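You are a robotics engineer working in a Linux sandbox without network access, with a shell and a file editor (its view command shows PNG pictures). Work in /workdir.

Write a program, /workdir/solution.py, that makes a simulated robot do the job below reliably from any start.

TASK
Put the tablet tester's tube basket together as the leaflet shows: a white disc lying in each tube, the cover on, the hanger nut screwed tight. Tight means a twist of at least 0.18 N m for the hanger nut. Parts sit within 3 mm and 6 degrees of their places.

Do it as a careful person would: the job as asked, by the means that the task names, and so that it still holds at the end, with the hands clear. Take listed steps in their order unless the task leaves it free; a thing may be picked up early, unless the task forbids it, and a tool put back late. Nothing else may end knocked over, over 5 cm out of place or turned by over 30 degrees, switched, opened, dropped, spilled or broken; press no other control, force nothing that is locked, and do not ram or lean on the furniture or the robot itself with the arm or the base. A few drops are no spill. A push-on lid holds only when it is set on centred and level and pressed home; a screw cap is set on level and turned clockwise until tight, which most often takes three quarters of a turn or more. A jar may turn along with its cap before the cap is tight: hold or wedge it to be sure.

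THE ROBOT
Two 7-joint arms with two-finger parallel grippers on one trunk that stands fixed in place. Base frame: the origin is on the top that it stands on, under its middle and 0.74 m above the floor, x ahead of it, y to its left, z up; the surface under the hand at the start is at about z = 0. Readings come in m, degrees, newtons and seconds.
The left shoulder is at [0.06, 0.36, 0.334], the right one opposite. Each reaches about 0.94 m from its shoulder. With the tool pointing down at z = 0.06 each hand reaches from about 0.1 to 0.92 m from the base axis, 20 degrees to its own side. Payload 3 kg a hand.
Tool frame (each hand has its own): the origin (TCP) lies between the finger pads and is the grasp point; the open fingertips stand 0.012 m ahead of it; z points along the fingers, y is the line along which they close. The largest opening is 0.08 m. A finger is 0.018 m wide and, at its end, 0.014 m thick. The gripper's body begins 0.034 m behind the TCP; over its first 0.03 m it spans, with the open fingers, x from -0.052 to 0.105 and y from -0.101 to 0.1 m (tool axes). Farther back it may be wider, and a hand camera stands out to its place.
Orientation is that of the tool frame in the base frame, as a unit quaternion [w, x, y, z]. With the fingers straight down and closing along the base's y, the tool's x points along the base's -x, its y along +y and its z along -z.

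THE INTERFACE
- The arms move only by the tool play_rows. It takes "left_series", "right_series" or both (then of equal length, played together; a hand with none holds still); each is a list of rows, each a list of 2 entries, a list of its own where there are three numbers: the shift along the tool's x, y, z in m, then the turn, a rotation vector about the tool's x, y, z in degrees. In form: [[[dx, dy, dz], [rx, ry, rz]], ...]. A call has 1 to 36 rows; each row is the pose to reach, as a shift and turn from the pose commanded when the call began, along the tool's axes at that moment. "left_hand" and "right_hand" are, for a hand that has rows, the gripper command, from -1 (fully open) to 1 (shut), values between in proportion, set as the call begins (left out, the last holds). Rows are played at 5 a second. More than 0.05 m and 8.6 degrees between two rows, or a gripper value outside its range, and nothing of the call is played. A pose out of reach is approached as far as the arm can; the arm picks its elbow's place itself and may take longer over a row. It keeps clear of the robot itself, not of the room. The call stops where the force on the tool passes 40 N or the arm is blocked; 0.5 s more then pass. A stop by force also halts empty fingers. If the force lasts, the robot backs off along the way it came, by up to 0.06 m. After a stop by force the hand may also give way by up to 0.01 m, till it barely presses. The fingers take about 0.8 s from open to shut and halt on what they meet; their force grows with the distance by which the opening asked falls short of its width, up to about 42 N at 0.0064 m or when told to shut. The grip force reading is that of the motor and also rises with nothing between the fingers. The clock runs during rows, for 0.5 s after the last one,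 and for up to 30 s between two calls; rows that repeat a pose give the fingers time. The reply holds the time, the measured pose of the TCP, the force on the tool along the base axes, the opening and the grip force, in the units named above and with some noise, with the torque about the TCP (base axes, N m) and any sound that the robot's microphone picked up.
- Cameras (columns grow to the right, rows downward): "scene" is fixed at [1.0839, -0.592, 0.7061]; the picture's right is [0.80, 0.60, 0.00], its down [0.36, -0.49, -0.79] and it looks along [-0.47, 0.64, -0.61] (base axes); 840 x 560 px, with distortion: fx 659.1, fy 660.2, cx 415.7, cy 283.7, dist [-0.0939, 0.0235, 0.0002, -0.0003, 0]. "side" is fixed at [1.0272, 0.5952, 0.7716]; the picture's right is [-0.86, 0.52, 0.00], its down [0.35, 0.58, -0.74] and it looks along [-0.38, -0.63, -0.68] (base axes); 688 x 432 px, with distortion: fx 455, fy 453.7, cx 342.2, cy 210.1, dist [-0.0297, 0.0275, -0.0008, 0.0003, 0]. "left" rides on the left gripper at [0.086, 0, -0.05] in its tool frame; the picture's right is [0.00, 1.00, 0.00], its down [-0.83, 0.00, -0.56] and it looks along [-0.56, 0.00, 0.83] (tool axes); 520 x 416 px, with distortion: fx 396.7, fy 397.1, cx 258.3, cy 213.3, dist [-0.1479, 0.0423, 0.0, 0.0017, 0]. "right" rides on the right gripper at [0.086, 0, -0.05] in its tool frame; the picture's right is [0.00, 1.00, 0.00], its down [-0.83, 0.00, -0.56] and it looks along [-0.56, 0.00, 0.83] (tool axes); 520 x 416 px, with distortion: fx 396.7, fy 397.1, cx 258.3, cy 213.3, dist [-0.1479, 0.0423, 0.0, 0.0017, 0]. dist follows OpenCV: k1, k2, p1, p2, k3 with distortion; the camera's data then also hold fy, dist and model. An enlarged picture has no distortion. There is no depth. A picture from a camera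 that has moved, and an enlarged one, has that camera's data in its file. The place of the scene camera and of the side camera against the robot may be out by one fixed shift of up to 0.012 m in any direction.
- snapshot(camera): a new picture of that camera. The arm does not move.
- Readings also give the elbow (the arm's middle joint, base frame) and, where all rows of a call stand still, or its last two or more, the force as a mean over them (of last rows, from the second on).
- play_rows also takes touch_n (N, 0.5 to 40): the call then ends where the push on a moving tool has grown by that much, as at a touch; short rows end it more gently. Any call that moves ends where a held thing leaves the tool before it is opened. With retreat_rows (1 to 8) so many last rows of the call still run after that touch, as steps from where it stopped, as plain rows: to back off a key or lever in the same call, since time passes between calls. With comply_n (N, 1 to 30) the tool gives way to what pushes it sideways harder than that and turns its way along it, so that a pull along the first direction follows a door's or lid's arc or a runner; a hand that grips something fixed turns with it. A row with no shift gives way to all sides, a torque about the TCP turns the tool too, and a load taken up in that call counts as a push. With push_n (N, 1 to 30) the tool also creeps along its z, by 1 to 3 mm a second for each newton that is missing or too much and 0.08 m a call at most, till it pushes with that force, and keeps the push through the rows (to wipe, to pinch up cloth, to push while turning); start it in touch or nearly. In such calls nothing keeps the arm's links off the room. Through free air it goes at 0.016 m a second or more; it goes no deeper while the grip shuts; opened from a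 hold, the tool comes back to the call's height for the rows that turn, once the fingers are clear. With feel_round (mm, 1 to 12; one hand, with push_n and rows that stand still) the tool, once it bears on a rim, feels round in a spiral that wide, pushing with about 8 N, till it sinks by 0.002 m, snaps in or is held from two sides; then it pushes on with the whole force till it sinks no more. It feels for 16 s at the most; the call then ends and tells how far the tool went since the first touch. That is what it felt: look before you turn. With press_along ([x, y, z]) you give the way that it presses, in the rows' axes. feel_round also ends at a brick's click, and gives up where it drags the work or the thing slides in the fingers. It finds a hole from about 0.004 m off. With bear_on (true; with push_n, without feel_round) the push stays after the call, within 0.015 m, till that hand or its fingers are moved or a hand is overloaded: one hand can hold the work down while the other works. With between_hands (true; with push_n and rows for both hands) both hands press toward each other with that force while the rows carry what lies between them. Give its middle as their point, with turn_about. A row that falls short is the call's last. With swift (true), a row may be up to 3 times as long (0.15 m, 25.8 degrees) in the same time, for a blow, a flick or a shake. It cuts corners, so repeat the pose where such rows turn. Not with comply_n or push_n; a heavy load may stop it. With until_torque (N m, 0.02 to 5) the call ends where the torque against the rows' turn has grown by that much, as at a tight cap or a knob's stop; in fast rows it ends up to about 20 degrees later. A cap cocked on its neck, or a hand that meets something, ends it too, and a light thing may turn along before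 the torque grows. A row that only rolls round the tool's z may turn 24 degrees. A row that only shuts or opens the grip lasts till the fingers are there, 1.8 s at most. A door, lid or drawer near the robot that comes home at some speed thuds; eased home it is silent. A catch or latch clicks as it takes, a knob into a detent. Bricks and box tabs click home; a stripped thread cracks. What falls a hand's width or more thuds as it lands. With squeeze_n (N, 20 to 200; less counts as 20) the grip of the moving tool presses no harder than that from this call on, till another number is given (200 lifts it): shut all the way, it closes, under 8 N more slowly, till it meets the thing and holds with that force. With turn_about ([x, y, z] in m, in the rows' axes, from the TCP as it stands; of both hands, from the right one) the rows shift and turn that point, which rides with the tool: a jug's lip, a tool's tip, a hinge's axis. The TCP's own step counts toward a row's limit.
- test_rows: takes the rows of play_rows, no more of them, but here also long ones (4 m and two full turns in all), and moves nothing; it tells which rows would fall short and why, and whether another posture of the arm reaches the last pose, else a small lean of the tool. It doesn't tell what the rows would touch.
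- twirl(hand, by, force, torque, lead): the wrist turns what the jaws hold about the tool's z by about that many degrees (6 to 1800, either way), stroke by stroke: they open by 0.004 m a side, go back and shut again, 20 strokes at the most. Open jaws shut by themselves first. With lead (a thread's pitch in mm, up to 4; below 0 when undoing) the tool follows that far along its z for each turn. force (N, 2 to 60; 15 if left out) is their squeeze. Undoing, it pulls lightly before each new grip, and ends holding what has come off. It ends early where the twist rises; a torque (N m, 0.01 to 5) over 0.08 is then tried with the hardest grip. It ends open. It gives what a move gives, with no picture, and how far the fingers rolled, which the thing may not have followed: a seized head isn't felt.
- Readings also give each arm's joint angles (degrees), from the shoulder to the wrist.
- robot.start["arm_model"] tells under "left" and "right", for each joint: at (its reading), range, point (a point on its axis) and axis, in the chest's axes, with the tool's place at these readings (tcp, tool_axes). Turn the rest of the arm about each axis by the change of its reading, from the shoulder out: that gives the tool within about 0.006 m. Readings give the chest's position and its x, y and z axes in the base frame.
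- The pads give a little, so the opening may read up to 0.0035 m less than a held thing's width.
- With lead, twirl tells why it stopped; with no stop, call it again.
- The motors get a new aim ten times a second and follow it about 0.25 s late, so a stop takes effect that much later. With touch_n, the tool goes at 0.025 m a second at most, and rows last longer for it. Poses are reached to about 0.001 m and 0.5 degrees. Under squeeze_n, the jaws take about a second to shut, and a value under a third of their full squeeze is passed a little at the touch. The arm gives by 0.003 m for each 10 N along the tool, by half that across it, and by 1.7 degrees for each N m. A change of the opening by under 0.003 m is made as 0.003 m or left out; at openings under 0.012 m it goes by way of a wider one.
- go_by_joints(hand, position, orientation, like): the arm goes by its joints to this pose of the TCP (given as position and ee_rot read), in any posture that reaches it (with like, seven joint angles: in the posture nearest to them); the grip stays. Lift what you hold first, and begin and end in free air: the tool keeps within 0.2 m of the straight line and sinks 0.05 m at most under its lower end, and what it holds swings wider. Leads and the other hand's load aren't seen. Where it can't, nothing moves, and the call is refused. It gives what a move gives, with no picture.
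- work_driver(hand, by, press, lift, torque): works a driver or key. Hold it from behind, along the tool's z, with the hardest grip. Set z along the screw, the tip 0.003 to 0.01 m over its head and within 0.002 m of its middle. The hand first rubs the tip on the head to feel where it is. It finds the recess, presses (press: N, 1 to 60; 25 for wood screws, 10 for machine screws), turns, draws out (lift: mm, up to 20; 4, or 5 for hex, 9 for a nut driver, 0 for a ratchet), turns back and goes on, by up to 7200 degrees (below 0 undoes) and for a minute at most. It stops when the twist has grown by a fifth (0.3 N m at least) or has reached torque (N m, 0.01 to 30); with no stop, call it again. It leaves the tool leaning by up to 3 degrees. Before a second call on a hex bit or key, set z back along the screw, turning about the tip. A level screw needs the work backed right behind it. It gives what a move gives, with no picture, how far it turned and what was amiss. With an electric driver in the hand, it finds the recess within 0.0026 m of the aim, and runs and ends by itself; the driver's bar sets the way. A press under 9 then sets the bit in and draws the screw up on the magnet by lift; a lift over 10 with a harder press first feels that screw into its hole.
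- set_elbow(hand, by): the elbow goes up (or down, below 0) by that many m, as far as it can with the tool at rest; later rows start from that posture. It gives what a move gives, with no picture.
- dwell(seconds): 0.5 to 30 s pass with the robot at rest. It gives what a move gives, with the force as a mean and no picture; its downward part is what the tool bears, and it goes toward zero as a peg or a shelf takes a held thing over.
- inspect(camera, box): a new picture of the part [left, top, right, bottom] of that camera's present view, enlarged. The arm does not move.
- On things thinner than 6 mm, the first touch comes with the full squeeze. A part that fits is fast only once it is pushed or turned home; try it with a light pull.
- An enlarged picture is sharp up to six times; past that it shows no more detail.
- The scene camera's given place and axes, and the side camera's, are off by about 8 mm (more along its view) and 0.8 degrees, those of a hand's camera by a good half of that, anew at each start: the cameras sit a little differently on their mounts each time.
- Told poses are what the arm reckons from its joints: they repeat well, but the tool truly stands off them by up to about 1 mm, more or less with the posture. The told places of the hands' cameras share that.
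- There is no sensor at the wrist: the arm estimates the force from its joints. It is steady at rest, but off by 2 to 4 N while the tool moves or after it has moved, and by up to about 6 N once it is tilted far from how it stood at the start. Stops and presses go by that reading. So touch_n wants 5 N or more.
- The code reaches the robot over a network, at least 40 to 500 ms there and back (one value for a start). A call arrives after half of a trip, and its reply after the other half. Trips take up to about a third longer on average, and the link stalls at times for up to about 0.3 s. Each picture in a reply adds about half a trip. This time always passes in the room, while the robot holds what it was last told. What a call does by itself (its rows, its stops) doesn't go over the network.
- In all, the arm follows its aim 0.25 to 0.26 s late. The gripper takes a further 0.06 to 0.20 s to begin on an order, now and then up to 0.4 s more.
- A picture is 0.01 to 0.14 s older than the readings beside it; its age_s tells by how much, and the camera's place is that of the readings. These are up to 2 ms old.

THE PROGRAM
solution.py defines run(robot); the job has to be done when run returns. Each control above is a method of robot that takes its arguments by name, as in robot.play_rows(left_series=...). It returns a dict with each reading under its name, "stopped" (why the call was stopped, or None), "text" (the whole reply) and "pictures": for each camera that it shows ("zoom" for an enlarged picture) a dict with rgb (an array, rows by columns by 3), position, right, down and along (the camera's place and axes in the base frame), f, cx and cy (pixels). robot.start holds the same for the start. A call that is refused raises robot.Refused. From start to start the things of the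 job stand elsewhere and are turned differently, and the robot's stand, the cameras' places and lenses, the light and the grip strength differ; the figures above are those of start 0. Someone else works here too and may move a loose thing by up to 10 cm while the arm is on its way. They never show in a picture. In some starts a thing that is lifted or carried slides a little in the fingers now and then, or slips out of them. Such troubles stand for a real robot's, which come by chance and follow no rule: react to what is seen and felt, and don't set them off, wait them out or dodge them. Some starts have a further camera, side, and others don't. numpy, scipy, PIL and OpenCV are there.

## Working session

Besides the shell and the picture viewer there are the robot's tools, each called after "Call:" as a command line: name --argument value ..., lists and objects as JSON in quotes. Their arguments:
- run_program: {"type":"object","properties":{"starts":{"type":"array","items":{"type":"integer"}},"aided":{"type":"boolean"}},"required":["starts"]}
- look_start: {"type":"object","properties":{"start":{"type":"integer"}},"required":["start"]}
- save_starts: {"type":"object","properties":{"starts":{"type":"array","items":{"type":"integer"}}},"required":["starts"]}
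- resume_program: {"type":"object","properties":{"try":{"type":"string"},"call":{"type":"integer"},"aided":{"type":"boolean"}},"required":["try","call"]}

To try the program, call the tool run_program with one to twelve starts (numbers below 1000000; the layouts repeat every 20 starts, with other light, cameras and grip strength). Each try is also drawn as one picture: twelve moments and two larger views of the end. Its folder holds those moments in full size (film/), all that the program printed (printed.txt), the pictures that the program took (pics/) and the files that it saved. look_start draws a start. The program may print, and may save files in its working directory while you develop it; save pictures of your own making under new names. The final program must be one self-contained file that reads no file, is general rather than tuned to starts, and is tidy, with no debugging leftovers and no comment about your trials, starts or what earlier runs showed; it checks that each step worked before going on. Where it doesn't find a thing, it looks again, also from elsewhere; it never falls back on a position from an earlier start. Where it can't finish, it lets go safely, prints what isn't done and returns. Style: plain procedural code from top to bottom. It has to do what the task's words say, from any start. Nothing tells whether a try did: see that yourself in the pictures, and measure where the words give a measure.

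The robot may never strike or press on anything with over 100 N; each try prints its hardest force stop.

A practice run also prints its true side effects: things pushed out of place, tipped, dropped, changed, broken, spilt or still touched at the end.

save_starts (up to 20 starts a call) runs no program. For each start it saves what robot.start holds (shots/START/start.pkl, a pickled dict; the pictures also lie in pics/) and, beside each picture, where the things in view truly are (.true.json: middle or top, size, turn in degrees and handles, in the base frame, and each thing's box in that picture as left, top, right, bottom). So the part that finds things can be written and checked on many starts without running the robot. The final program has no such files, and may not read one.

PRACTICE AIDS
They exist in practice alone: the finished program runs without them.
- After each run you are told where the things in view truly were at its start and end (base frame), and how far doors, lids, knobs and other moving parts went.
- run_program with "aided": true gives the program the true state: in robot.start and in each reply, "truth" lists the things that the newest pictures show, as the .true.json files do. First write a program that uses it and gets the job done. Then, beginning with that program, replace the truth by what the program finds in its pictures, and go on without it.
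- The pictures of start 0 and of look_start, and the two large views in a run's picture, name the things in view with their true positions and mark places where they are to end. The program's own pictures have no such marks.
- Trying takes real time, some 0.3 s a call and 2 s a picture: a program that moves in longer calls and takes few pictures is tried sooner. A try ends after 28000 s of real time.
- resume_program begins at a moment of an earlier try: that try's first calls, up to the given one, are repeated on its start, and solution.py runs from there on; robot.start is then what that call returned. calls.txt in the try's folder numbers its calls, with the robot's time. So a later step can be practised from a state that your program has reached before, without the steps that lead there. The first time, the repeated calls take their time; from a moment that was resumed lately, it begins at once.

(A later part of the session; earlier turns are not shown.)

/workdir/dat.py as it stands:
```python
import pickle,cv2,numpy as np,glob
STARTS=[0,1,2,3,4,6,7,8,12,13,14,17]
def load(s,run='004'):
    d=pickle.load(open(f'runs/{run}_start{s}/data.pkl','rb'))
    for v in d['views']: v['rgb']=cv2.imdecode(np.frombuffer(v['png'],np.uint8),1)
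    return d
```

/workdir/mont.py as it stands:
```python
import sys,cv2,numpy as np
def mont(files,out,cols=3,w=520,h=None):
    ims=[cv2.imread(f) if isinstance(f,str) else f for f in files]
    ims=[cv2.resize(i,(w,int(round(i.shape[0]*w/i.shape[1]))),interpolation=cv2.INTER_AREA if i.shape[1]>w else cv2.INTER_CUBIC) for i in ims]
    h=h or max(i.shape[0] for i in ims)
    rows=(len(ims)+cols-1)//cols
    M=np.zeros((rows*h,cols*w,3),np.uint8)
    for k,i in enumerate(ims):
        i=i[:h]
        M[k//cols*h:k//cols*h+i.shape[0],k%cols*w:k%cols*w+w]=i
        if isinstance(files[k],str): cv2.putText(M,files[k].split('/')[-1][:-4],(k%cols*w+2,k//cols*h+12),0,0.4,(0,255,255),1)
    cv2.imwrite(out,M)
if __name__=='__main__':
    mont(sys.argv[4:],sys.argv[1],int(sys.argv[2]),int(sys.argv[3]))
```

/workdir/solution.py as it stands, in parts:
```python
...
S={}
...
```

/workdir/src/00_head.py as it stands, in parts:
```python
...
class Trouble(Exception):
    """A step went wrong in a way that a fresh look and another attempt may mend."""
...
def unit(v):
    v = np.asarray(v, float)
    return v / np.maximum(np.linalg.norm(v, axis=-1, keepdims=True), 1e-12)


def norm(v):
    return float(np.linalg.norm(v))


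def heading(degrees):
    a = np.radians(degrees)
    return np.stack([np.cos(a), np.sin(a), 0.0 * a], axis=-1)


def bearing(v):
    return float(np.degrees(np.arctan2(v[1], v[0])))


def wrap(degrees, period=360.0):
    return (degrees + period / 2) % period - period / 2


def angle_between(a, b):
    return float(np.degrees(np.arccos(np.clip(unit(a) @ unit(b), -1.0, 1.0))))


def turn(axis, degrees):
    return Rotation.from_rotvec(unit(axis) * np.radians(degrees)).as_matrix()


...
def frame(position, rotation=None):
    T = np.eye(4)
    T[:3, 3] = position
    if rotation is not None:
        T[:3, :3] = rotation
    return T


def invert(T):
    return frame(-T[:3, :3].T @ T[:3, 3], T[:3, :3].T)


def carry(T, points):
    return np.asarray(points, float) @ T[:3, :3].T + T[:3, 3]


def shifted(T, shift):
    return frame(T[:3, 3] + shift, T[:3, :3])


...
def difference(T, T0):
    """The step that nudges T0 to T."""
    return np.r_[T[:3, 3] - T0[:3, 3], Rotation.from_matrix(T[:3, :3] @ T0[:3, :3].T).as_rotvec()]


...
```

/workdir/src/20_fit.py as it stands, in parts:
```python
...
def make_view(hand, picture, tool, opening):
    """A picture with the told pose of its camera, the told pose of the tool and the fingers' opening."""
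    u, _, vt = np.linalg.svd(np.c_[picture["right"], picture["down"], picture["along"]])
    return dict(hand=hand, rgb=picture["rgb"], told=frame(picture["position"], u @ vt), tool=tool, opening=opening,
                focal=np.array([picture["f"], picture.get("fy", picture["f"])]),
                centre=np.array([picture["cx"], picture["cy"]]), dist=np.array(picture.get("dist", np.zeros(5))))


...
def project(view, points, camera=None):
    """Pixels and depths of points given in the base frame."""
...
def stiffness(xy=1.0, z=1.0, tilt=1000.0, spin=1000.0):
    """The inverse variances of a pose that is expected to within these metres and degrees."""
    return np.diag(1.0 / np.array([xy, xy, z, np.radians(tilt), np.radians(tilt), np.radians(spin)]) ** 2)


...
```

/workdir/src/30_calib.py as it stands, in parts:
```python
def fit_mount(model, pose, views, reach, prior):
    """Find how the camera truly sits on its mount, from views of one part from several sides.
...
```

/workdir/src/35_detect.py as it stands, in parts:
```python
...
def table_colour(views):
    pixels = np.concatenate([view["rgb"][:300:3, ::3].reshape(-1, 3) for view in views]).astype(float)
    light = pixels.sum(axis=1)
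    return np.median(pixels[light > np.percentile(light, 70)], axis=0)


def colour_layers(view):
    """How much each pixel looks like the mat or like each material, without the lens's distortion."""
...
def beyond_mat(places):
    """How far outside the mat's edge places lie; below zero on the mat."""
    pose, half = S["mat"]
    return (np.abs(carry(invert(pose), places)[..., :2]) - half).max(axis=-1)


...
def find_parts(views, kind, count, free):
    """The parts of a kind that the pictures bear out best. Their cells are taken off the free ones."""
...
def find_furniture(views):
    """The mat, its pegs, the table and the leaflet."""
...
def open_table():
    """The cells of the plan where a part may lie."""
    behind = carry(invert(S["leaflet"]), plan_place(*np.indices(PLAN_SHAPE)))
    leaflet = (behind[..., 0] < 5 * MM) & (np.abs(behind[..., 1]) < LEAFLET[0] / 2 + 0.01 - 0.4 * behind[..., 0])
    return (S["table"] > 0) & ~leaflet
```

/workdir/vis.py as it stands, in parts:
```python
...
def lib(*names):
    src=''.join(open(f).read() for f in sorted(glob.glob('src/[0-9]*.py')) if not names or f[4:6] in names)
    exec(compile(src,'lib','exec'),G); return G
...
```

View /workdir/v/a.png

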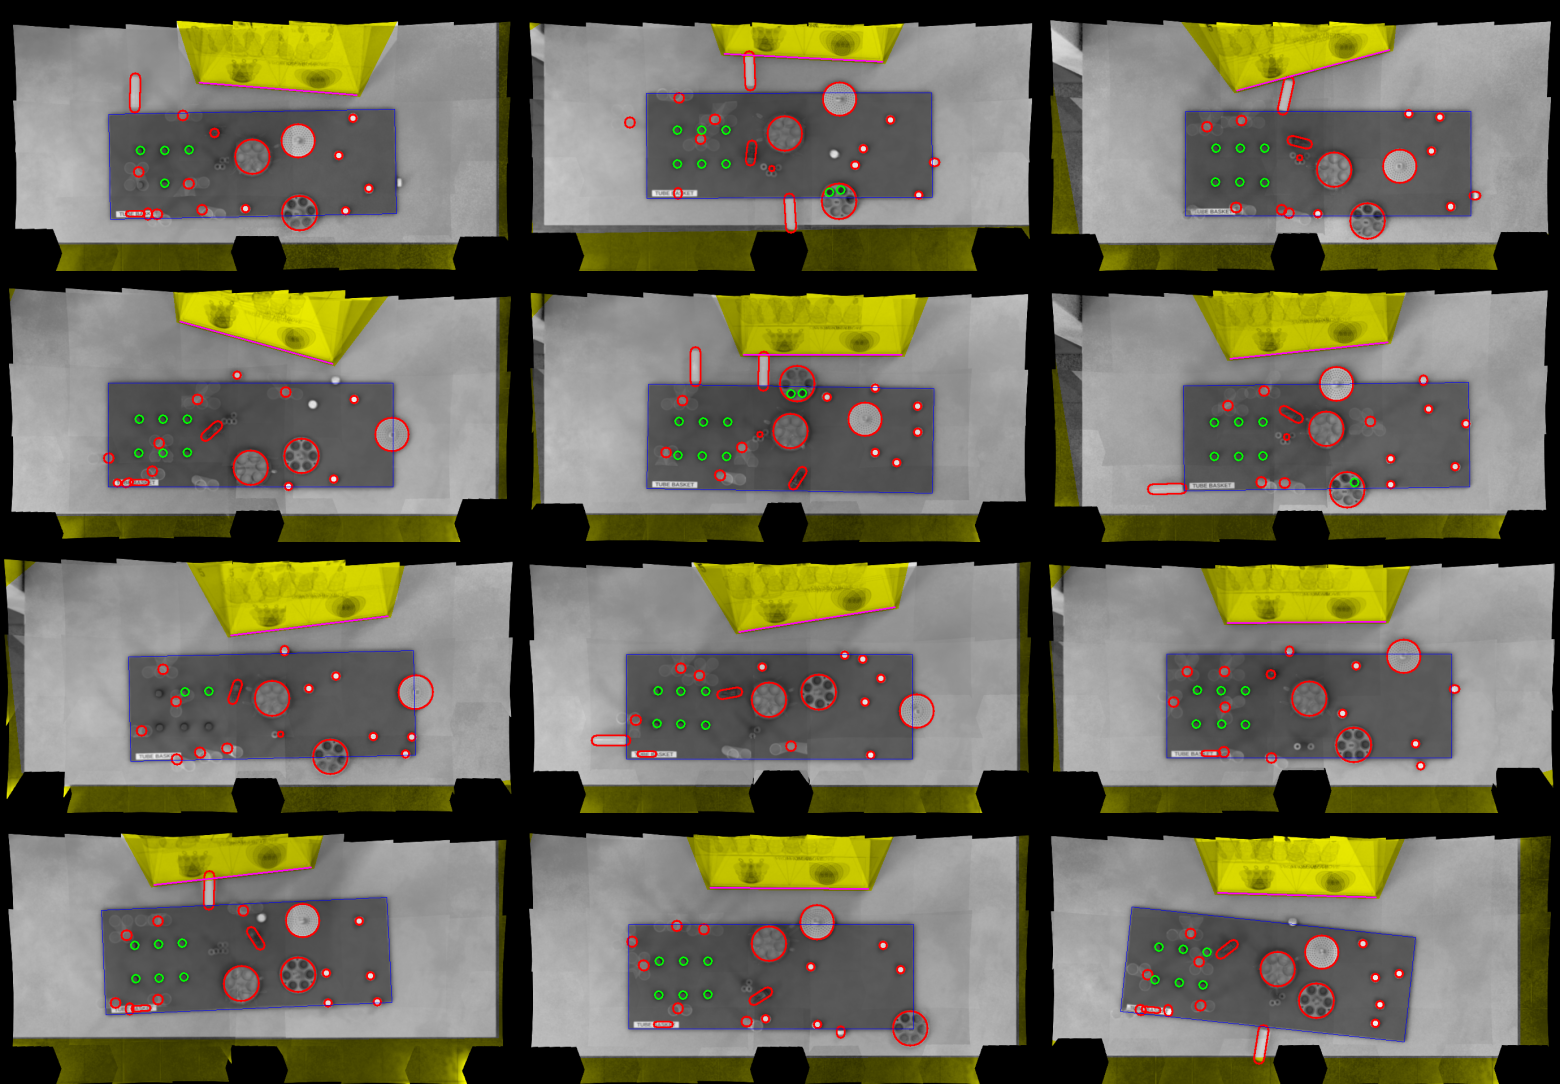

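```bash
cd /workdir && cat > src/40_arm.py <<'EOF'


# ---------------------------------------------------------------- the arms: reach, room and moves

TIP = 12.0 * MM          # how far the fingertips stand ahead of the TCP
TRAVEL = 0.145           # what travels at this height clears everything on the mat
FINGERS_DOWN = np.diag([-1.0, 1.0, -1.0])


def posture(yaw, pitch=0.0, roll=0.0):
    """The tool's orientation. A pitch above zero leans it so that the camera is on the upper side."""
    return Rotation.from_euler("ZYX", [yaw, pitch, roll], degrees=True).as_matrix() @ FINGERS_DOWN


def azimuth(hand, place):
    return bearing(place - S["arm"][hand]["point"][0])


def angles_of(hand, tool):
    """Yaw, pitch and roll of a tool pose, with the yaw counted the way that the wrist can turn."""
    yaw, pitch, roll = Rotation.from_matrix(tool[:3, :3] @ FINGERS_DOWN).as_euler("ZYX", degrees=True)
    middle = azimuth(hand, tool[:3, 3]) - 45.0 * SIDE[hand]
    return np.array([middle + wrap(yaw - middle), pitch, roll])


def arm_chain(hand, joints):
    """The tool's pose, and a point on each joint's axis with that axis, at these joint angles."""
    arm, moved, points, axes = S["arm"][hand], np.eye(4), [], []
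    for point, axis, angle in zip(arm["point"], arm["axis"], np.radians(joints - arm["at"])):
        points.append(carry(moved, point))
        axes.append(moved[:3, :3] @ axis)
        step = cv2.Rodrigues(axis * angle)[0]
        moved = moved @ frame(point - step @ point, step)
    return moved @ arm["tool"], np.array(points), np.array(axes)


def solve_arm(hand, tool):
    """Joint angles and joint places for a tool pose, or None where the arm would come near a limit."""
    swivel = -SIDE[hand] * azimuth(hand, tool[:3, 3])
    joints = np.array([swivel, 15.0, 0.0, 105.0, 0.0, 65.0, swivel + SIDE[hand] * angles_of(hand, tool)[0]])
    for _ in range(25):
        reached, points, axes = arm_chain(hand, joints)
        miss = np.r_[tool[:3, 3] - reached[:3, 3], 0.3 * cv2.Rodrigues(tool[:3, :3] @ reached[:3, :3].T)[0].ravel()]
        if norm(miss) < 1.0 * MM:
            low, high = [-120, -60, -90, 34, -100, 15, -195], [120, 85, 90, 160, 100, 160, 105]
            return (joints, points) if np.all((joints > low) & (joints < high)) else None
        change = np.c_[np.cross(axes, reached[:3, 3] - points), 0.3 * axes].T * [1, 1, 0.3, 1, 1, 1, 1]
        step = np.degrees(change.T @ np.linalg.solve(change @ change.T + 2e-4 * np.eye(6), miss))
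        joints = joints + step * [1, 1, 0.3, 1, 1, 1, 1] * min(1.0, 25.0 / np.abs(step).max())
    return None


def block(xs, ys, zs, spacing):
    """Points on the faces of a box, all given in mm."""
    lines = [np.linspace(a, b, int(np.ceil((b - a) / spacing)) + 1) for a, b in (xs, ys, zs)]
    points = np.stack(np.meshgrid(*lines), axis=-1).reshape(-1, 3)
    return points[((points == points.min(axis=0)) | (points == points.max(axis=0))).any(axis=1)] * MM


PAD = block((-9, 9), (0, 14), (-6, 12), 3.6)
FINGER = np.concatenate([block((-10, 10), (0, 14 + 0.65 * min(17, -6 - z)), (z, z), 5) for z in (-12, -18, -24, -30)])
PALM = np.concatenate(
    [block((-19, 19), (-101, 101), (-50, -34), 9), block((-31, 31), (-101, 101), (-105, -58), 13),
     block((-52, -28), (-18, 18), (-86, -49), 9), block((30, 85), (-12, 12), (-90, -72), 12),
     block((-13, 13), (-16, 16), (-13, 13), 9) @ turn([0, 1, 0], -34.0).T + np.array([96.5, 0, -67]) * MM]
    + [50 * MM * heading(20.0 * np.arange(18)) - z * UP for z in np.arange(0.11, 0.27, 0.02)])


def hand_points(opening):
    """Points on the hand in its tool frame, and the gap that each is to keep from other things."""
    finger = np.concatenate([PAD, FINGER]) + [0.0, opening / 2, 0.0]
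    gaps = np.r_[np.full(len(PAD), 0.8 * MM), np.full(len(FINGER), 2.0 * MM)]
    return np.concatenate([finger, finger * [1, -1, 1], PALM]), np.r_[gaps, gaps, np.full(len(PALM), 5.0 * MM)]


def part_points(kind):
    """Points on a part's surface, in its own frame."""
    radius, height = MODELS[kind]["radius"], MODELS[kind]["height"]
    rims = {"nut": [(radius, 0.0), (radius, 14 * MM), (9 * MM, 35 * MM), (2 * MM, height)],
            "plate": [(radius, 0.0), (radius, 6 * MM), (11 * MM, height)],
            "cover": [(radius, 0.0), (9 * MM, height)]}.get(kind, [(radius, z) for z in np.linspace(0, height, 5)])
    return np.concatenate([r * heading(15.0 * np.arange(24)) + z * UP for r, z in rims])


def bulk_of(kind):
    """Cylinders (radius, foot, top) that enclose a part."""
    radius, height = MODELS[kind]["radius"], MODELS[kind]["height"]
    return {"plate": [(radius, 0.0, 6 * MM), (11 * MM, 0.0, height)], "cover": [(radius, 0.0, 2 * MM), (9 * MM, 0.0, height)],
            "nut": [(radius, 0.0, 14 * MM), (9.5 * MM, 0.0, height)]}.get(kind, [(radius, 0.0, height)])


def obstacles(but=None, basket=True):
    """The cylinders (pose, radius, foot, top) to keep clear of: pegs, loose parts and the basket."""
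    found = [(frame(peg), 10 * MM, 0.0, MAT_TOP + 11 * MM) for peg in S["pegs"]]
    found += [(part["pose"], *size) for part in S["parts"] if part is not but for size in bulk_of(part["kind"])]
    if basket and "basket" in S:
        kinds = [kind for kind, _ in S["fitted"]]
        top = 100 * MM if "cover" in kinds else 85 * MM if "tube" in kinds else 70 * MM
        found += [(S["basket"], 48 * MM, 0.0, top), (S["basket"], 12 * MM, 0.0, 143 * MM if "nut" in kinds else 109 * MM)]
    return found


def outside(*excess):
    """The distance from a solid, given how far points lie beyond each of its bounds."""
    excess = np.stack(excess)
    return np.linalg.norm(np.maximum(excess, 0.0), axis=0) + np.minimum(excess.max(axis=0), 0.0)


def room_at(points, cylinders, floor=True):
    """How far each point is from the table, the mat, the leaflet and the cylinders."""
    width, height, lean = LEAFLET
    board = carry(invert(S["leaflet"] @ frame([0, 0, 0], turn([0, 1, 0], -lean))), points)
    room = outside(board[:, 0] - 2 * MM, np.abs(board[:, 1]) - width / 2 - 5 * MM, board[:, 2] - height - 15 * MM)
    if floor:
        room = np.minimum(np.minimum(room, points[:, 2]), outside(beyond_mat(points), points[:, 2] - MAT_TOP))
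    low, high = points.min(axis=0) - 0.13, points.max(axis=0) + 0.13
    for pose, radius, foot, top in cylinders:
        if np.all((pose[:3, 3] > low) & (pose[:3, 3] < high)):
            local = (points - pose[:3, 3]) @ pose[:3, :3]
            height = np.abs(local[:, 2] - (foot + top) / 2) - (top - foot) / 2
            room = np.minimum(room, outside(np.hypot(local[:, 0], local[:, 1]) - radius, height))
    return room


def hand_room(tool, opening, cylinders):
    """The room that the pads have to spare, and the room that the rest of the hand has."""
    points, gaps = hand_points(opening)
    spare = room_at(carry(tool, points), cylinders) - gaps
    return float(spare[gaps < MM].min()), float(spare[gaps > MM].min())


def arm_fits(hand, tool):
    """Whether the arm reaches a tool pose, with its wrist and forearm clear of the things on the table."""
    solved = solve_arm(hand, tool)
    if solved is None:
        return False
    elbow, wrist, flange = solved[1][3], solved[1][4], solved[1][6]
    links = np.concatenate([np.linspace(elbow, wrist, 8), np.linspace(wrist, flange, 3)])
    return room_at(links, []).min() > 0.085 and links[:, 2].min() > 0.13


def path_between(hand, start, end, pace=1.0):
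    """Poses along the straight way between two tool poses, easing in and out; pace 1 is the arm's usual speed."""
    a, b = angles_of(hand, start), angles_of(hand, end)
    count = int(max(1, np.ceil(max(norm(end[:3, 3] - start[:3, 3]) / 0.032, norm(b - a) / 6.0) / pace)))
    shares = np.linspace(0.0, 1.0, count + 1)[1:]
    shares = 0.45 * shares + 0.55 * shares ** 2 * (3 - 2 * shares)
    return [frame(start[:3, 3] + s * (end[:3, 3] - start[:3, 3]), posture(*(a + s * (b - a)))) for s in shares]


def note(reading):
    """Keep a reply's readings."""
    S["now"] = reading
    for hand in HANDS:
        w, x, y, z = reading[hand + "_ee_rot"]
        S["tool"][hand] = frame(reading[hand + "_position"], Rotation.from_quat([x, y, z, w]).as_matrix())
    return reading


def opening_of(hand):
    return float(S["now"][hand + "_grip_width"])


def play(hand, poses, **options):
    """Play tool poses as rows. Gives the reason for a stop, or None."""
    while poses:
        count = len(poses) if len(poses) <= 36 else 28
        steps = [invert(S["tool"][hand]) @ pose for pose in poses[:count]]
        rows = [[step[:3, 3].tolist(), Rotation.from_matrix(step[:3, :3]).as_rotvec(degrees=True).tolist()]
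                for step in steps]
        if note(S["robot"].play_rows(**{hand + "_series": rows}, **options))["stopped"]:
            log("stopped", hand, S["now"]["stopped"], S["now"][hand + "_ft_force"])  # dev
            return S["now"]["stopped"]
        log_arrival(hand, poses[count - 1], steps[-1])  # dev
        poses = poses[count:]
    return None


def move(hand, *tools, pace=1.0, **options):
    """Go through these tool poses in straight lines, and come to rest at the last."""
    poses, start = [], S["tool"][hand]
    for tool in tools:
        poses += path_between(hand, start, tool, pace) + [tool]
        start = tool
    stopped = play(hand, poses, **options)
    miss = difference(S["tool"][hand], tools[-1])
    if stopped or norm(miss[:3]) > 6 * MM or norm(miss[3:]) > 0.05:
        raise Trouble(f"the {hand} arm did not arrive ({stopped or 'it fell short'})")


def settle(hand, tool):
    """Go to a tool pose nearby, as exactly as the arm can."""
    for _ in range(3):
        miss = difference(S["tool"][hand], tool)
        if norm(miss[:3]) < 0.2 * MM and norm(miss[3:]) < np.radians(0.2):
            break
        move(hand, tool, pace=0.5)


def set_fingers(hand, opening, **options):
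    command = float(np.clip(1.0 - opening / 0.04, -1.0, 1.0))
    play(hand, [S["tool"][hand]] * 2, **{hand + "_hand": command}, **options)


def moving_points(hand):
    """Points on the hand and on what it holds, in its tool frame."""
    points = hand_points(opening_of(hand))[0][::3]
    held = S["held"][hand]
    return points if held is None else np.concatenate([points, carry(held["in hand"], part_points(held["kind"]))])


def lifted(hand, tool, height):
    """The tool pose, raised until nothing of the hand or its load is lower than the height."""
    return shifted(tool, max(0.0, height - carry(tool, moving_points(hand))[:, 2].min()) * UP)


def route(hand, end):
    """Waypoints to a tool pose that lead up, across in free air and down, or None."""
    start, points = S["tool"][hand], moving_points(hand)
    for height, via_x in ((TRAVEL, None), (TRAVEL + 0.02, 0.53), (TRAVEL + 0.06, None), (0.24, 0.53), (0.32, 0.56)):
        up, over = lifted(hand, start, height), lifted(hand, end, height)
        ways = [up, over]
        if via_x:
            yaw, y = (angles_of(hand, up)[0] + angles_of(hand, over)[0]) / 2, (up[1, 3] + over[1, 3]) / 2
            ways.insert(1, lifted(hand, frame([via_x, y, 0.0], posture(yaw)), height))
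        across = [pose for a, b in zip(ways, ways[1:]) for pose in path_between(hand, a, b)]
        if (all(room_at(carry(pose, points), obstacles()).min() > 12 * MM for pose in across)
                and all(arm_fits(hand, pose) for pose in across[::-2])):
            ways = [start] + ways + [end]
            return [b for a, b in zip(ways, ways[1:]) if norm(difference(a, b)) > 1e-4] or [end]
    return None


def park(hand):
    """Take a hand out to its own side, clear of the work."""
    if S["tool"][hand][1, 3] * SIDE[hand] < 0.56 or S["tool"][hand][2, 3] < 0.28:
        travel(hand, frame([0.40, 0.60 * SIDE[hand], 0.32], posture(0.0)), alone=False)


def travel(hand, end, alone=True, **options):
    """Go to a tool pose by way of free air, with the other hand out of the way."""
    if alone:
        park(HANDS[hand == "left"])
    ways = route(hand, end)
    if ways is None:
        raise Trouble(f"the {hand} arm has no clear way")
    move(hand, *ways, pace=1.0 if S["held"][hand] is None else 0.8, **options)
EOF
cat > src/50_look.py <<'EOF'


# ---------------------------------------------------------------- looking

def tool_of(hand, picture):
    """The tool's pose when a picture was taken; the camera's axes are told more finely than the tool's."""
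    return make_view(hand, picture, None, 0.0)["told"] @ invert(S["mount"][hand])


def snapshot(hand):
    picture = note(S["robot"].snapshot(camera=hand))["pictures"][hand]
    S["tool"][hand] = tool_of(hand, picture)
    return keep(make_view(hand, picture, S["tool"][hand], opening_of(hand)))


def look_at(hand, points, margin=8 * MM):
    """An enlarged picture that takes in these points."""
    whole = dict(S["whole view"][hand], told=S["tool"][hand] @ S["mount"][hand])
    size = np.array(whole["rgb"].shape[1::-1], float)
    pixels, depth = project(whole, np.reshape(points, (-1, 3)))
    pad = (margin * whole["focal"][0] / depth)[:, None]
    low, high = np.clip((pixels - pad).min(axis=0), 0, size), np.clip((pixels + pad).max(axis=0), 0, size)
    half = size / 2 * np.clip(((high - low) / size).max(), 0.17, 1.0)
    middle = np.clip((low + high) / 2, half, size - half)
    reply = S["robot"].inspect(camera=hand, box=[int(edge) for edge in np.r_[middle - half, middle + half]])
    picture = note(reply)["pictures"]["zoom"]
    S["tool"][hand] = tool_of(hand, picture)
    return keep(make_view(hand, picture, S["tool"][hand], opening_of(hand)))


def viewpoint(hand, place, yaw, pitch, distance, ahead=0.0):
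    """The tool pose that has the place at a distance from the camera, so many degrees above the picture's middle."""
    camera = frame([0, 0, 0], posture(yaw, pitch)) @ S["mount"][hand]
    sight = turn(camera[:3, 0], ahead) @ camera[:3, 2]
    return frame(place - distance * sight - camera[:3, 3], posture(yaw, pitch))


def clear_view(hand, tool, place, but=None):
    """Whether the hand can be at this pose and see the place from there."""
    eye = (tool @ S["mount"][hand])[:3, 3]
    sight = np.linspace(place + 0.025 * unit(eye - place), eye, 24)
    return (min(hand_room(tool, opening_of(hand), obstacles())) > 0.02 and arm_fits(hand, tool)
            and room_at(sight, obstacles(but, basket=but is not None), floor=False).min() > 8 * MM)


def views_round(hand, place, points, count, but=None, distance=0.24):
    """Enlarged pictures of the points from as many sides, well apart."""
    views, sights = [], []
    for _ in range(count):
        options = []
        for yaw in range(-180, 180, 20):
            for pitch in (0.0, 15.0, 30.0):
                tool = lifted(hand, viewpoint(hand, place, yaw, pitch, distance, 4.0), TRAVEL)
                sight = (tool @ S["mount"][hand])[:3, 3] - place
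                apart = min([angle_between(sight, other) for other in sights] + [38.0])
                effort = abs(angles_of(hand, tool)[0] - angles_of(hand, S["tool"][hand])[0])
                options.append((effort / 12 + pitch / 5 - apart, tool, sight))
        options.sort(key=lambda option: option[0])
        tool, sight = next(((tool, sight) for _, tool, sight in options if clear_view(hand, tool, place, but)), (None, None))
        if tool is None:
            raise Trouble(f"the {hand} hand finds nowhere to look from")
        travel(hand, tool)
        views.append(look_at(hand, points))
        sights.append(sight)
    return views


def survey_views(shift):
    """Pictures of the whole table from above, by each hand on its own side."""
    views = []
    for hand in sorted(HANDS, key=lambda hand: S["tool"][hand][1, 3] * SIDE[hand]):
        for x, y, pitch in ((0.43, 0.07, 34), (0.43, 0.23, 34), (0.43, 0.39, 34), (0.63, 0.39, 20), (0.62, 0.23, 20), (0.60, 0.07, 18)):
            eye = np.array([x + shift[0], (y + shift[1]) * SIDE[hand], 0.42])
            tool = frame(eye - posture(0.0, pitch) @ S["mount"][hand][:3, 3], posture(0.0, pitch))
            travel(hand, tool, **{hand + "_hand": -1.0})
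            views.append(snapshot(hand))
    return views


def calibrate(hand):
    """Learn how the hand's camera sits on its mount, from views of the base."""
    points = carry(S["basket"], np.r_[47 * MM * heading(45.0 * np.arange(8)), [0.108 * UP]])
    middle = carry(S["basket"], 0.03 * UP)
    views = views_round(hand, middle, points, 4, distance=0.27)
    for yaw, pitch in ((0.0, 30.0), (0.0, 15.0)):
        tool = viewpoint(hand, middle, yaw, pitch, 0.38, -6.0)
        if clear_view(hand, tool, middle):
            travel(hand, tool)
            views.append(look_at(hand, points))
            break
    poses = [S["basket"], S["basket"] @ frame([0, 0, 0], turn(UP, 60.0))]
    results, before = [], S["mount error"][hand]
    for pose in poses:
        S["mount error"][hand] = before
        pose, support, _ = fit_mount(MODELS["base"], pose, views, 8 * MM, stiffness(0.01, 0.005, 0.15, 3.0))
        results.append((support, pose, S["mount error"][hand]))
    support, pose, error = max(results, key=lambda result: result[0])
    log("calibrate", hand, [r[0] for r in results], pose[:3, 3] * 1e3, bearing(pose[:3, 0]), difference(error, np.eye(4)) * [1e3, 1e3, 1e3, 57.3, 57.3, 57.3])  # dev
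    S["mount error"][hand] = before
    if support < 0.65:
        raise Trouble("the base is not where it was seen")
    S["basket"], S["mount error"][hand] = pose, error
    S["calibrated"].add(hand)
EOF
cat > src/90_run.py <<'EOF'


def begin(robot):
    """Take in what the robot tells at the start."""
    start = robot.start
    S.clear()
    S.update(robot=robot, tool={}, arm={}, mount={}, white={}, pegs=[], parts=[], fitted=[], calibrated=set(),
             held=dict.fromkeys(HANDS), mat=(frame([0.58, 0.0, MAT_TOP]), np.array([0.2, 0.5])),
             leaflet=frame([0.38, 0.0, 0.0]))
    S["mount error"], S["whole view"] = {hand: np.eye(4) for hand in HANDS}, {}
    note(start)
    chest = frame(start["chest position"], np.transpose(start["chest axes"]))
    for hand in HANDS:
        model = start["arm_model"][hand]
        tool = chest @ frame(model["tcp"], Rotation.from_matrix(np.transpose(model["tool_axes"])).as_matrix())
        S["arm"][hand] = dict(at=np.array(model["at"]), point=carry(chest, model["point"]), tool=tool,
                              axis=unit(model["axis"]) @ chest[:3, :3].T)
        S["tool"][hand][:3, :3] = tool[:3, :3]
        S["whole view"][hand] = make_view(hand, start["pictures"][hand], S["tool"][hand], opening_of(hand))
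        S["mount"][hand] = invert(S["tool"][hand]) @ S["whole view"][hand]["told"]


def run(robot):
    begin(robot)
    views = survey_views([0.0, 0.0])
    for hand in HANDS:
        S["white"][hand] = table_colour([view for view in views if view["hand"] == hand])
    for view in views:
        colour_layers(view)
    find_furniture(views)
    S["basket"] = find_parts(views, "base", 1, open_table())[0]["pose"]
    for hand in sorted(HANDS, key=lambda hand: S["tool"][hand][1, 3] * SIDE[hand]):
        calibrate(hand)
EOF
cat > src/dev_tail.py <<'EOF'


# ---- development aids
import pickle, traceback, time
LOG = open("log.txt", "w")
VIEWS = []
def _fmt(a):
    if isinstance(a, (float, np.floating)): return "%.2f" % a
    if isinstance(a, (np.ndarray, list, tuple)): return "[" + " ".join(_fmt(x) for x in a) + "]"
    return str(a)
def log(*a):
    LOG.write("%6.1f c%d v%d " % (S["now"]["t"], S.get("calls", 0), len(VIEWS) - 1) + " ".join(_fmt(x) for x in a) + "\n"); LOG.flush()
def log_arrival(hand, pose, step):
    d = difference(S["tool"][hand], pose)
    if DEV_ARRIVAL: log("  arr", hand, step[:3, 3] * 1e3, "miss", d * [1e3, 1e3, 1e3, 57.3, 57.3, 57.3], "q", np.round(S["now"][hand + "_joint angles"]).astype(int), "ik", (lambda s: None if s is None else np.round(s[0]).astype(int))(solve_arm(hand, pose)))
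def keep(view):
    d = {k: v for k, v in view.items() if k != "rgb"}
    d["png"] = cv2.imencode(".png", view["rgb"])[1].tobytes(); d["truth"] = S["now"].get("truth"); d["t"] = S["now"]["t"]; d["fits"] = []; d["call"] = S.get("calls", 0)
    view["number"] = len(VIEWS); VIEWS.append(d)
    return view
_fit = fit
def fit(model, pose, views, reach, prior, screens=(), finest=0.35 * MM):
    out = _fit(model, pose, views, reach, prior, screens, finest)
    name = next((k for k, m in MODELS.items() if m is model), model)
    if "layers" not in views[0]:
        for v in views:
            if "number" in v: VIEWS[v["number"]]["fits"].append(dict(model=name, start=pose, pose=out[0], support=out[1], reach=reach, prior=prior, screens=list(screens), finest=finest, views=[w["number"] for w in views]))
    return out
class _Counting:
    def __init__(self, robot): self._r = robot; self.start = robot.start; self.Refused = robot.Refused
    def __getattr__(self, name):
        f = getattr(self._r, name)
        def call(**k):
            r = f(**k); S["calls"] = S.get("calls", 0) + 1
            if name not in ("snapshot", "inspect"):
                extra = [l for l in r["text"].split("\n") if not l.startswith(("t:", "left_", "right_", "chest"))]
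                if extra: log("   reply", name, " / ".join(extra)[:400])
            return r
        return call
_run = run
def run(robot):
    t0 = time.process_time()
    try: _run(_Counting(robot))
    except Exception: print(traceback.format_exc()[-900:]); log(traceback.format_exc())
    finally:
        log("cpu", time.process_time() - t0)
        pickle.dump(dict(views=VIEWS, truth=robot.start.get("truth"), state={k: v for k, v in S.items() if k not in ("robot", "now", "dev found", "survey")}), open("data.pkl", "wb"))
DEV_ARRIVAL = True
EOF
cat > build.py <<'EOF'
"""python3 build.py [final]: joins src/NN_*.py into solution.py"""
import glob,re,sys
src=''.join(open(f).read() for f in sorted(glob.glob('src/[0-9]*.py')))
if 'final' in sys.argv:
    src=''.join(l for l in src.splitlines(True) if not l.rstrip().endswith('# dev'))
    src=re.sub(r'return keep\((.*)\)\n',r'return \1\n',src)
else:
    src+=open('src/dev_tail.py').read()
    for f in sys.argv[1:]: src+='\n'+open(f).read()
compile(src,'solution.py','exec'); open('solution.py','w').write(src); print(len(src.splitlines()),'lines')
EOF
python3 build.py
cat > t10.py <<'EOF'
from vis import *
import time
globals().update(lib())
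class R: start=pickle.load(open('shots/1/start.pkl','rb'))
begin(R)
for h in HANDS: print(h,S['mount'][h].round(4)[:3], arm_chain(h,S['arm'][h]['at'])[0][:3,3],S['tool'][h][:3,3])
d=load(1)
for v in d['views'][::5]:
    q=v['read']['ee_rot']; T=frame(v['read']['position'],Rotation.from_quat(q[1:]+q[:1]).as_matrix()); t=time.time(); s=solve_arm(v['hand'],T)
    print(v['hand'],v['read']['joint angles'],None if s is None else s[0].round(),'%.1f ms'%((time.time()-t)*1e3), (arm_chain(v['hand'],np.array(v['read']['joint angles']))[0][:3,3]-T[:3,3]).round(4))
print(len(hand_points(.03)[0]))
for x, y, pitch in ((0.43, 0.07, 34), (0.43, 0.23, 34), (0.43, 0.39, 34), (0.63, 0.39, 20), (0.62, 0.23, 20), (0.60, 0.07, 18)):
    eye=np.array([x,y,.42]); tool = frame(eye - posture(0.0, pitch) @ S["mount"]['left'][:3, 3], posture(0.0, pitch)); t=time.time()
    print(solve_arm('left',tool)[0].round(), route('left',tool) is not None, time.time()-t)
EOF
python3 t10.py
```

```text
1102 lines
left [[-1.000e-04 -8.267e-01 -5.626e-01  8.580e-02]
 [ 1.000e+00  1.200e-03 -2.000e-03  2.000e-04]
 [ 2.300e-03 -5.626e-01  8.267e-01 -5.070e-02]] [0.5306 0.1961 0.3059] [0.5306 0.1961 0.3058]
right [[-3.000e-04 -8.268e-01 -5.625e-01  8.580e-02]
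 [ 1.000e+00  1.000e-03 -1.900e-03  3.000e-04]
 [ 2.100e-03 -5.625e-01  8.268e-01 -4.990e-02]] [ 0.5331 -0.167   0.3605] [ 0.5333 -0.167   0.3608]
left [1.9, 47.4, -5.3, 45.6, 2.4, 121.1, -2.4] [ -1.  47.  -0.  46.  -1. 121.  -1.] 1.9 ms [ 0.0001  0.0006 -0.0001]
left [-3.1, 17.2, 34.6, 98.7, 8.1, 96.2, 31.8] [28. 15.  0. 98. 15. 98. 26.] 0.7 ms [ 0.0005  0.0008 -0.0005]
left [13.9, 11.6, 25.6, 122.7, 1.5, 54.7, 38.7] [ 39.  10.   0. 123.   7.  55.  34.] 0.5 ms [-0.0001  0.0004 -0.0006]
left [-5.2, -15.7, 30.8, 151.9, 39.1, 47.4, 66.3] [ 26. -14.  -0. 153.  29.  43.  73.] 0.8 ms [ 0.0001  0.0002 -0.0002]
left [-25.1, 4.2, 18.2, 131.6, -11.1, 51.9, -39.4] [ -7.   4.  -0. 132.  -9.  52. -41.] 0.5 ms [-0.0004 -0.0005  0.    ]
right [15.4, 5.2, -1.3, 110.5, 8.1, 97.5, 12.6] [ 14.   5.  -0. 111.   8.  97.  13.] 0.6 ms [-0.0002  0.001   0.0004]
right [40.3, 12.4, 5.0, 119.3, 5.7, 48.4, 86.6] [ 45.  12.   0. 119.   7.  48.  86.] 0.5 ms [ 0.0003 -0.0001  0.0002]
right [29.6, 19.5, 2.7, 106.5, -2.6, 63.8, -6.4] [ 32.  19.  -0. 107.  -2.  64.  -7.] 0.5 ms [-0.      0.0005 -0.    ]
right [37.8, 12.2, -6.9, 119.4, 14.2, 52.9, 62.2] [ 31.  12.   0. 119.  12.  53.  64.] 0.5 ms [-0.0004 -0.0001 -0.0009]
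right [35.7, 5.1, -2.3, 129.6, 19.0, 75.6, 23.7] [ 33.   5.   0. 130.  19.  76.  24.] 0.6 ms [ 0.0001 -0.0002 -0.0001]
right [23.4, -13.7, -29.8, 150.1, -18.1, 50.6, -32.6] [ -6. -12.   0. 150. -10.  49. -39.] 0.6 ms [ 0.0001 -0.0002  0.0002]
1564
[ 28.  11.   0. 103.  16.  96.  26.] True 0.004006385803222656
[ 14.   1.  -0. 115.   8.  97.  12.] True 0.0038781166076660156
[ -3.  -1.   0. 118.  -2.  97.  -3.] True 0.004507780075073242
[-2. 30. -0. 72. -1. 98. -2.] True 0.004709482192993164
[11. 30.  0. 72.  4. 98. 10.] True 0.003801584243774414
[23. 36.  0. 62.  7. 98. 23.] True 0.003843545913696289
```

Call:
run_program --starts '[25,29,30,31,35,36,38,39,23,28,32,37]' --aided true

```text
start 25: the program crashed; ended at 6 s after 3 calls; force stops 0; side effects: none; picture: runs/005_start25/film.png
truly, at the start (base frame, m): basket base middle [0.579, -0.011, 0.063], turned 7.0 degrees; basket spacer middle [0.656, 0.009, 0.027], turned -165.0 degrees; basket guide plate middle [0.684, 0.175, 0.019], turned 138.0 degrees; basket tube middle [0.703, -0.26, 0.048], turned 16.0 degrees; basket disc middle [0.598, 0.356, 0.014], turned -89.0 degrees; basket tube middle [0.664, -0.116, 0.048], turned 90.0 degrees; basket disc middle [0.646, 0.08, 0.014], turned -53.0 degrees; basket tube middle [0.461, -0.031, 0.048], turned -18.0 degrees; basket disc middle [0.72, 0.3, 0.014], turned 145.0 degrees; basket tube middle [0.462, -0.32, 0.048], turned 98.0 degrees; basket disc middle [0.63, 0.27, 0.014], turned -86.0 degrees; basket tube middle [0.564, -0.106, 0.048], turned -62.0 degrees; basket disc middle [0.503, 0.082, 0.014], turned 101.0 degrees; basket tube middle [0.704, 0.043, 0.048], turned -136.0 degrees; basket disc middle [0.488, 0.38, 0.014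], turned -146.0 degrees; basket cover middle [0.464, 0.267, 0.016], turned 67.0 degrees
truly, at the end (base frame, m): basket base middle [0.579, -0.011, 0.063], turned 7.0 degrees; basket spacer middle [0.656, 0.009, 0.027], turned -165.0 degrees; basket guide plate middle [0.684, 0.175, 0.019], turned 138.0 degrees; basket tube middle [0.703, -0.26, 0.048], turned 16.0 degrees; basket disc middle [0.598, 0.356, 0.014], turned -89.0 degrees; basket tube middle [0.664, -0.116, 0.048], turned 90.0 degrees; basket disc middle [0.646, 0.08, 0.014], turned -53.0 degrees; basket tube middle [0.461, -0.031, 0.048], turned -18.0 degrees; basket disc middle [0.72, 0.3, 0.014], turned 145.0 degrees; basket tube middle [0.462, -0.32, 0.048], turned 98.0 degrees; basket disc middle [0.63, 0.27, 0.014], turned -86.0 degrees; basket tube middle [0.564, -0.106, 0.048], turned -62.0 degrees; basket disc middle [0.503, 0.082, 0.014], turned 101.0 degrees; basket tube middle [0.704, 0.043, 0.048], turned -136.0 degrees; basket disc middle [0.488, 0.38, 0.014], turned -146.0 degrees; basket cover middle [0.464, 0.267, 0.016], turned 67.0 degrees
 File "solution.py", line 1097, in run
    try: _run(_Counting(robot))
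         ~~~~^^^^^^^^^^^^^^^^^^
  File "solution.py", line 1046, in run
    views = survey_views([0.0, 0.0])
  File "solution.py", line 994, in survey_views
    views.append(snapshot(hand))
                 ~~~~~~~~^^^^^^
  File "solution.py", line 929, in snapshot
    picture = note(S["robot"].snapshot(camera=hand))["pictures"][hand]
              ~~~~^^^^^^^^^^^^^^^^^^^^^^^^^^^^^^^^^^
  File "solution.py", line 826, in note
    w, x, y, z = reading[hand + "_ee_rot"]
                 ~~~~~~~^^^^^^^^^^^^^^^^^^
KeyError: 'left_ee_rot'

Traceback (most recent call last):
  File "solution.py", line 1097, in run
    try: _run(_Counting(robot))
         ~~~~^^^^^^^^^^^^^^^^^^
  File "solution.py", line 1046, in run
    views = survey_views([0.0, 0.0])
  File "solution.py", line 994, in survey_views
    views.append(snapshot(hand))
                 ~~~~~~~~^^^^^^
  File "solution.py", line 929, in snapshot
    picture = note(S["robot"].snapshot(camera=hand))["pictures"][hand]
              ~~~~^^^^^^^^^^^^^^^^^^^^^^^^^^^^^^^^^^
  File "solution.py", line 826, in note
    w, x, y, z = reading[hand + "_ee_rot"]
                 ~~~~~~~^^^^^^^^^^^^^^^^^^
KeyError: 'left_ee_rot'

During handling of the above exception, another exception occurred:

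Traceback (most recent call last):
  File "solution.py", line 1098, in run
    except Exception: print(traceback.format_exc()[-900:]); log(traceback.format_exc())
                                                            ~~~^^^^^^^^^^^^^^^^^^^^^^^^
  File "solution.py", line 1066, in log
    LOG.write("%6.1f c%d v%d " % (S["now"]["t"], S.get("calls", 0), len(VIEWS) - 1) + " ".join(_fmt(x) for x in a) + "\n"); LOG.flush()
                                  ~~~~~~~~^^^^^
KeyError: 't'

During handling of the above exception, another exception occurred:

Traceback (most recent call last):
  File "solution.py", line 1100, in run
    log("cpu", time.process_time() - t0)
    ~~~^^^^^^^^^^^^^^^^^^^^^^^^^^^^^^^^^
  File "solution.py", line 1066, in log
    LOG.write("%6.1f c%d v%d " % (S["now"]["t"], S.get("calls", 0), len(VIEWS) - 1) + " ".join(_fmt(x) for x in a) + "\n"); LOG.flush()
                                  ~~~~~~~~^^^^^
KeyError: 't'

start 29: the program crashed; ended at 6 s after 3 calls; force stops 0; side effects: none; picture: runs/005_start29/film.png
truly, at the start (base frame, m): basket base middle [0.555, -0.02, 0.063], turned 88.0 degrees; basket spacer middle [0.632, -0.067, 0.027], turned 153.0 degrees; basket guide plate middle [0.725, 0.056, 0.018], turned -141.0 degrees; basket tube middle [0.56, -0.321, 0.048], turned 179.0 degrees; basket disc middle [0.463, 0.061, 0.014], turned 138.0 degrees; basket tube middle [0.458, -0.065, 0.048], turned 87.0 degrees; basket disc middle [0.47, 0.254, 0.014], turned 52.0 degrees; basket tube middle [0.651, -0.235, 0.048], turned 60.0 degrees; basket disc middle [0.5, 0.309, 0.014], turned -89.0 degrees; basket tube middle [0.613, -0.398, 0.048], turned 16.0 degrees; basket disc middle [0.737, 0.313,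 0.01], turned 88.0 degrees; basket tube middle [0.701, -0.05, 0.048], turned -98.0 degrees; basket disc middle [0.588, 0.324, 0.014], turned 13.0 degrees; basket tube middle [0.478, -0.185, 0.048], turned -93.0 degrees; basket disc middle [0.437, 0.022, 0.014], turned 104.0 degrees; basket cover middle [0.576, 0.116, 0.016], turned -154.0 degrees
truly, at the end (base frame, m): basket base middle [0.555, -0.02, 0.063], turned 88.0 degrees; basket spacer middle [0.632, -0.067, 0.027], turned 153.0 degrees; basket guide plate middle [0.725, 0.056, 0.018], turned -141.0 degrees; basket tube middle [0.56, -0.321, 0.048], turned 179.0 degrees; basket disc middle [0.463, 0.061, 0.014], turned 138.0 degrees; basket tube middle [0.458, -0.065, 0.048], turned 87.0 degrees; basket disc middle [0.47, 0.254, 0.014], turned 52.0 degrees; basket tube middle [0.651, -0.235, 0.048], turned 60.0 degrees; basket disc middle [0.5, 0.309, 0.014], turned -89.0 degrees; basket tube middle [0.613, -0.398, 0.048], turned 16.0 degrees; basket disc middle [0.737, 0.313, 0.01], turned 88.0 degrees; basket tube middle [0.701, -0.05, 0.048], turned -98.0 degrees; basket disc middle [0.588, 0.324, 0.014], turned 13.0 degrees; basket tube middle [0.478, -0.185, 0.048], turned -93.0 degrees; basket disc middle [0.437, 0.022, 0.014], turned 104.0 degrees; basket cover middle [0.576, 0.116, 0.016], turned -154.0 degrees
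 File "solution.py", line 1097, in run
    try: _run(_Counting(robot))
         ~~~~^^^^^^^^^^^^^^^^^^
  File "solution.py", line 1046, in run
    views = survey_views([0.0, 0.0])
  File "solution.py", line 994, in survey_views
    views.append(snapshot(hand))
                 ~~~~~~~~^^^^^^
  File "solution.py", line 929, in snapshot
    picture = note(S["robot"].snapshot(camera=hand))["pictures"][hand]
              ~~~~^^^^^^^^^^^^^^^^^^^^^^^^^^^^^^^^^^
  File "solution.py", line 826, in note
    w, x, y, z = reading[hand + "_ee_rot"]
                 ~~~~~~~^^^^^^^^^^^^^^^^^^
KeyError: 'left_ee_rot'

Traceback (most recent call last):
  File "solution.py", line 1097, in run
    try: _run(_Counting(robot))
         ~~~~^^^^^^^^^^^^^^^^^^
  File "solution.py", line 1046, in run
    views = survey_views([0.0, 0.0])
  File "solution.py", line 994, in survey_views
    views.append(snapshot(hand))
                 ~~~~~~~~^^^^^^
  File "solution.py", line 929, in snapshot
    picture = note(S["robot"].snapshot(camera=hand))["pictures"][hand]
              ~~~~^^^^^^^^^^^^^^^^^^^^^^^^^^^^^^^^^^
  File "solution.py", line 826, in note
    w, x, y, z = reading[hand + "_ee_rot"]
                 ~~~~~~~^^^^^^^^^^^^^^^^^^
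KeyError: 'left_ee_rot'

During handling of the above exception, another exception occurred:

Traceback (most recent call last):
  File "solution.py", line 1098, in run
    except Exception: print(traceback.format_exc()[-900:]); log(traceback.format_exc())
                                                            ~~~^^^^^^^^^^^^^^^^^^^^^^^^
  File "solution.py", line 1066, in log
    LOG.write("%6.1f c%d v%d " % (S["now"]["t"], S.get("calls", 0), len(VIEWS) - 1) + " ".join(_fmt(x) for x in a) + "\n"); LOG.flush()
                                  ~~~~~~~~^^^^^
KeyError: 't'

During handling of the above exception, another exception occurred:

Traceback (most recent call last):
  File "solution.py", line 1100, in run
    log("cpu", time.process_time() - t0)
    ~~~^^^^^^^^^^^^^^^^^^^^^^^^^^^^^^^^^
  File "solution.py", line 1066, in log
    LOG.write("%6.1f c%d v%d " % (S["now"]["t"], S.get("calls", 0), len(VIEWS) - 1) + " ".join(_fmt(x) for x in a) + "\n"); LOG.flush()
                                  ~~~~~~~~^^^^^
KeyError: 't'

start 30: the program crashed; ended at 6 s after 3 calls; force stops 0; side effects: none; picture: runs/005_start30/film.png
truly, at the start (base frame, m): basket base middle [0.665, -0.076, 0.063], turned 77.0 degrees; basket spacer middle [0.679, 0.014, 0.027], turned -59.0 degrees; basket guide plate middle [0.675, 0.106, 0.019], turned -29.0 degrees; basket tube middle [0.575, -0.379, 0.048], turned 105.0 degrees; basket disc middle [0.567, 0.145, 0.014], turned -25.0 degrees; basket tube middle [0.474, -0.285, 0.048], turned 177.0 degrees; basket disc middle [0.592, 0.34, 0.014], turned 59.0 degrees; basket tube middle [0.501, -0.223, 0.048], turned -120.0 degrees; basket disc middle [0.533, 0.347, 0.014], turned 64.0 degrees;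 basket tube middle [0.58, -0.299, 0.048], turned 82.0 degrees; basket disc middle [0.469, 0.291, 0.014], turned -97.0 degrees; basket tube middle [0.715, -0.237, 0.048], turned 98.0 degrees; basket disc middle [0.591, 0.209, 0.014], turned -33.0 degrees; basket tube middle [0.591, -0.173, 0.048], turned 118.0 degrees; basket disc middle [0.463, 0.162, 0.014], turned -150.0 degrees; basket cover middle [0.712, 0.317, 0.016], turned 117.0 degrees
truly, at the end (base frame, m): basket base middle [0.665, -0.076, 0.063], turned 77.0 degrees; basket spacer middle [0.679, 0.014, 0.027], turned -59.0 degrees; basket guide plate middle [0.675, 0.106, 0.019], turned -29.0 degrees; basket tube middle [0.575, -0.379, 0.048], turned 105.0 degrees; basket disc middle [0.567, 0.145, 0.014], turned -25.0 degrees; basket tube middle [0.474, -0.285, 0.048], turned 177.0 degrees; basket disc middle [0.592, 0.34, 0.014], turned 59.0 degrees; basket tube middle [0.501, -0.223, 0.048], turned -120.0 degrees; basket disc middle [0.533, 0.347, 0.014], turned 64.0 degrees; basket tube middle [0.58, -0.299, 0.048], turned 82.0 degrees; basket disc middle [0.469, 0.291, 0.014], turned -97.0 degrees; basket tube middle [0.715, -0.237, 0.048], turned 98.0 degrees; basket disc middle [0.591, 0.209, 0.014], turned -33.0 degrees; basket tube middle [0.591, -0.173, 0.048], turned 118.0 degrees; basket disc middle [0.463, 0.162, 0.014], turned -150.0 degrees; basket cover middle [0.712, 0.317, 0.016], turned 117.0 degrees
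 File "solution.py", line 1097, in run
    try: _run(_Counting(robot))
         ~~~~^^^^^^^^^^^^^^^^^^
  File "solution.py", line 1046, in run
    views = survey_views([0.0, 0.0])
  File "solution.py", line 994, in survey_views
    views.append(snapshot(hand))
                 ~~~~~~~~^^^^^^
  File "solution.py", line 929, in snapshot
    picture = note(S["robot"].snapshot(camera=hand))["pictures"][hand]
              ~~~~^^^^^^^^^^^^^^^^^^^^^^^^^^^^^^^^^^
  File "solution.py", line 826, in note
    w, x, y, z = reading[hand + "_ee_rot"]
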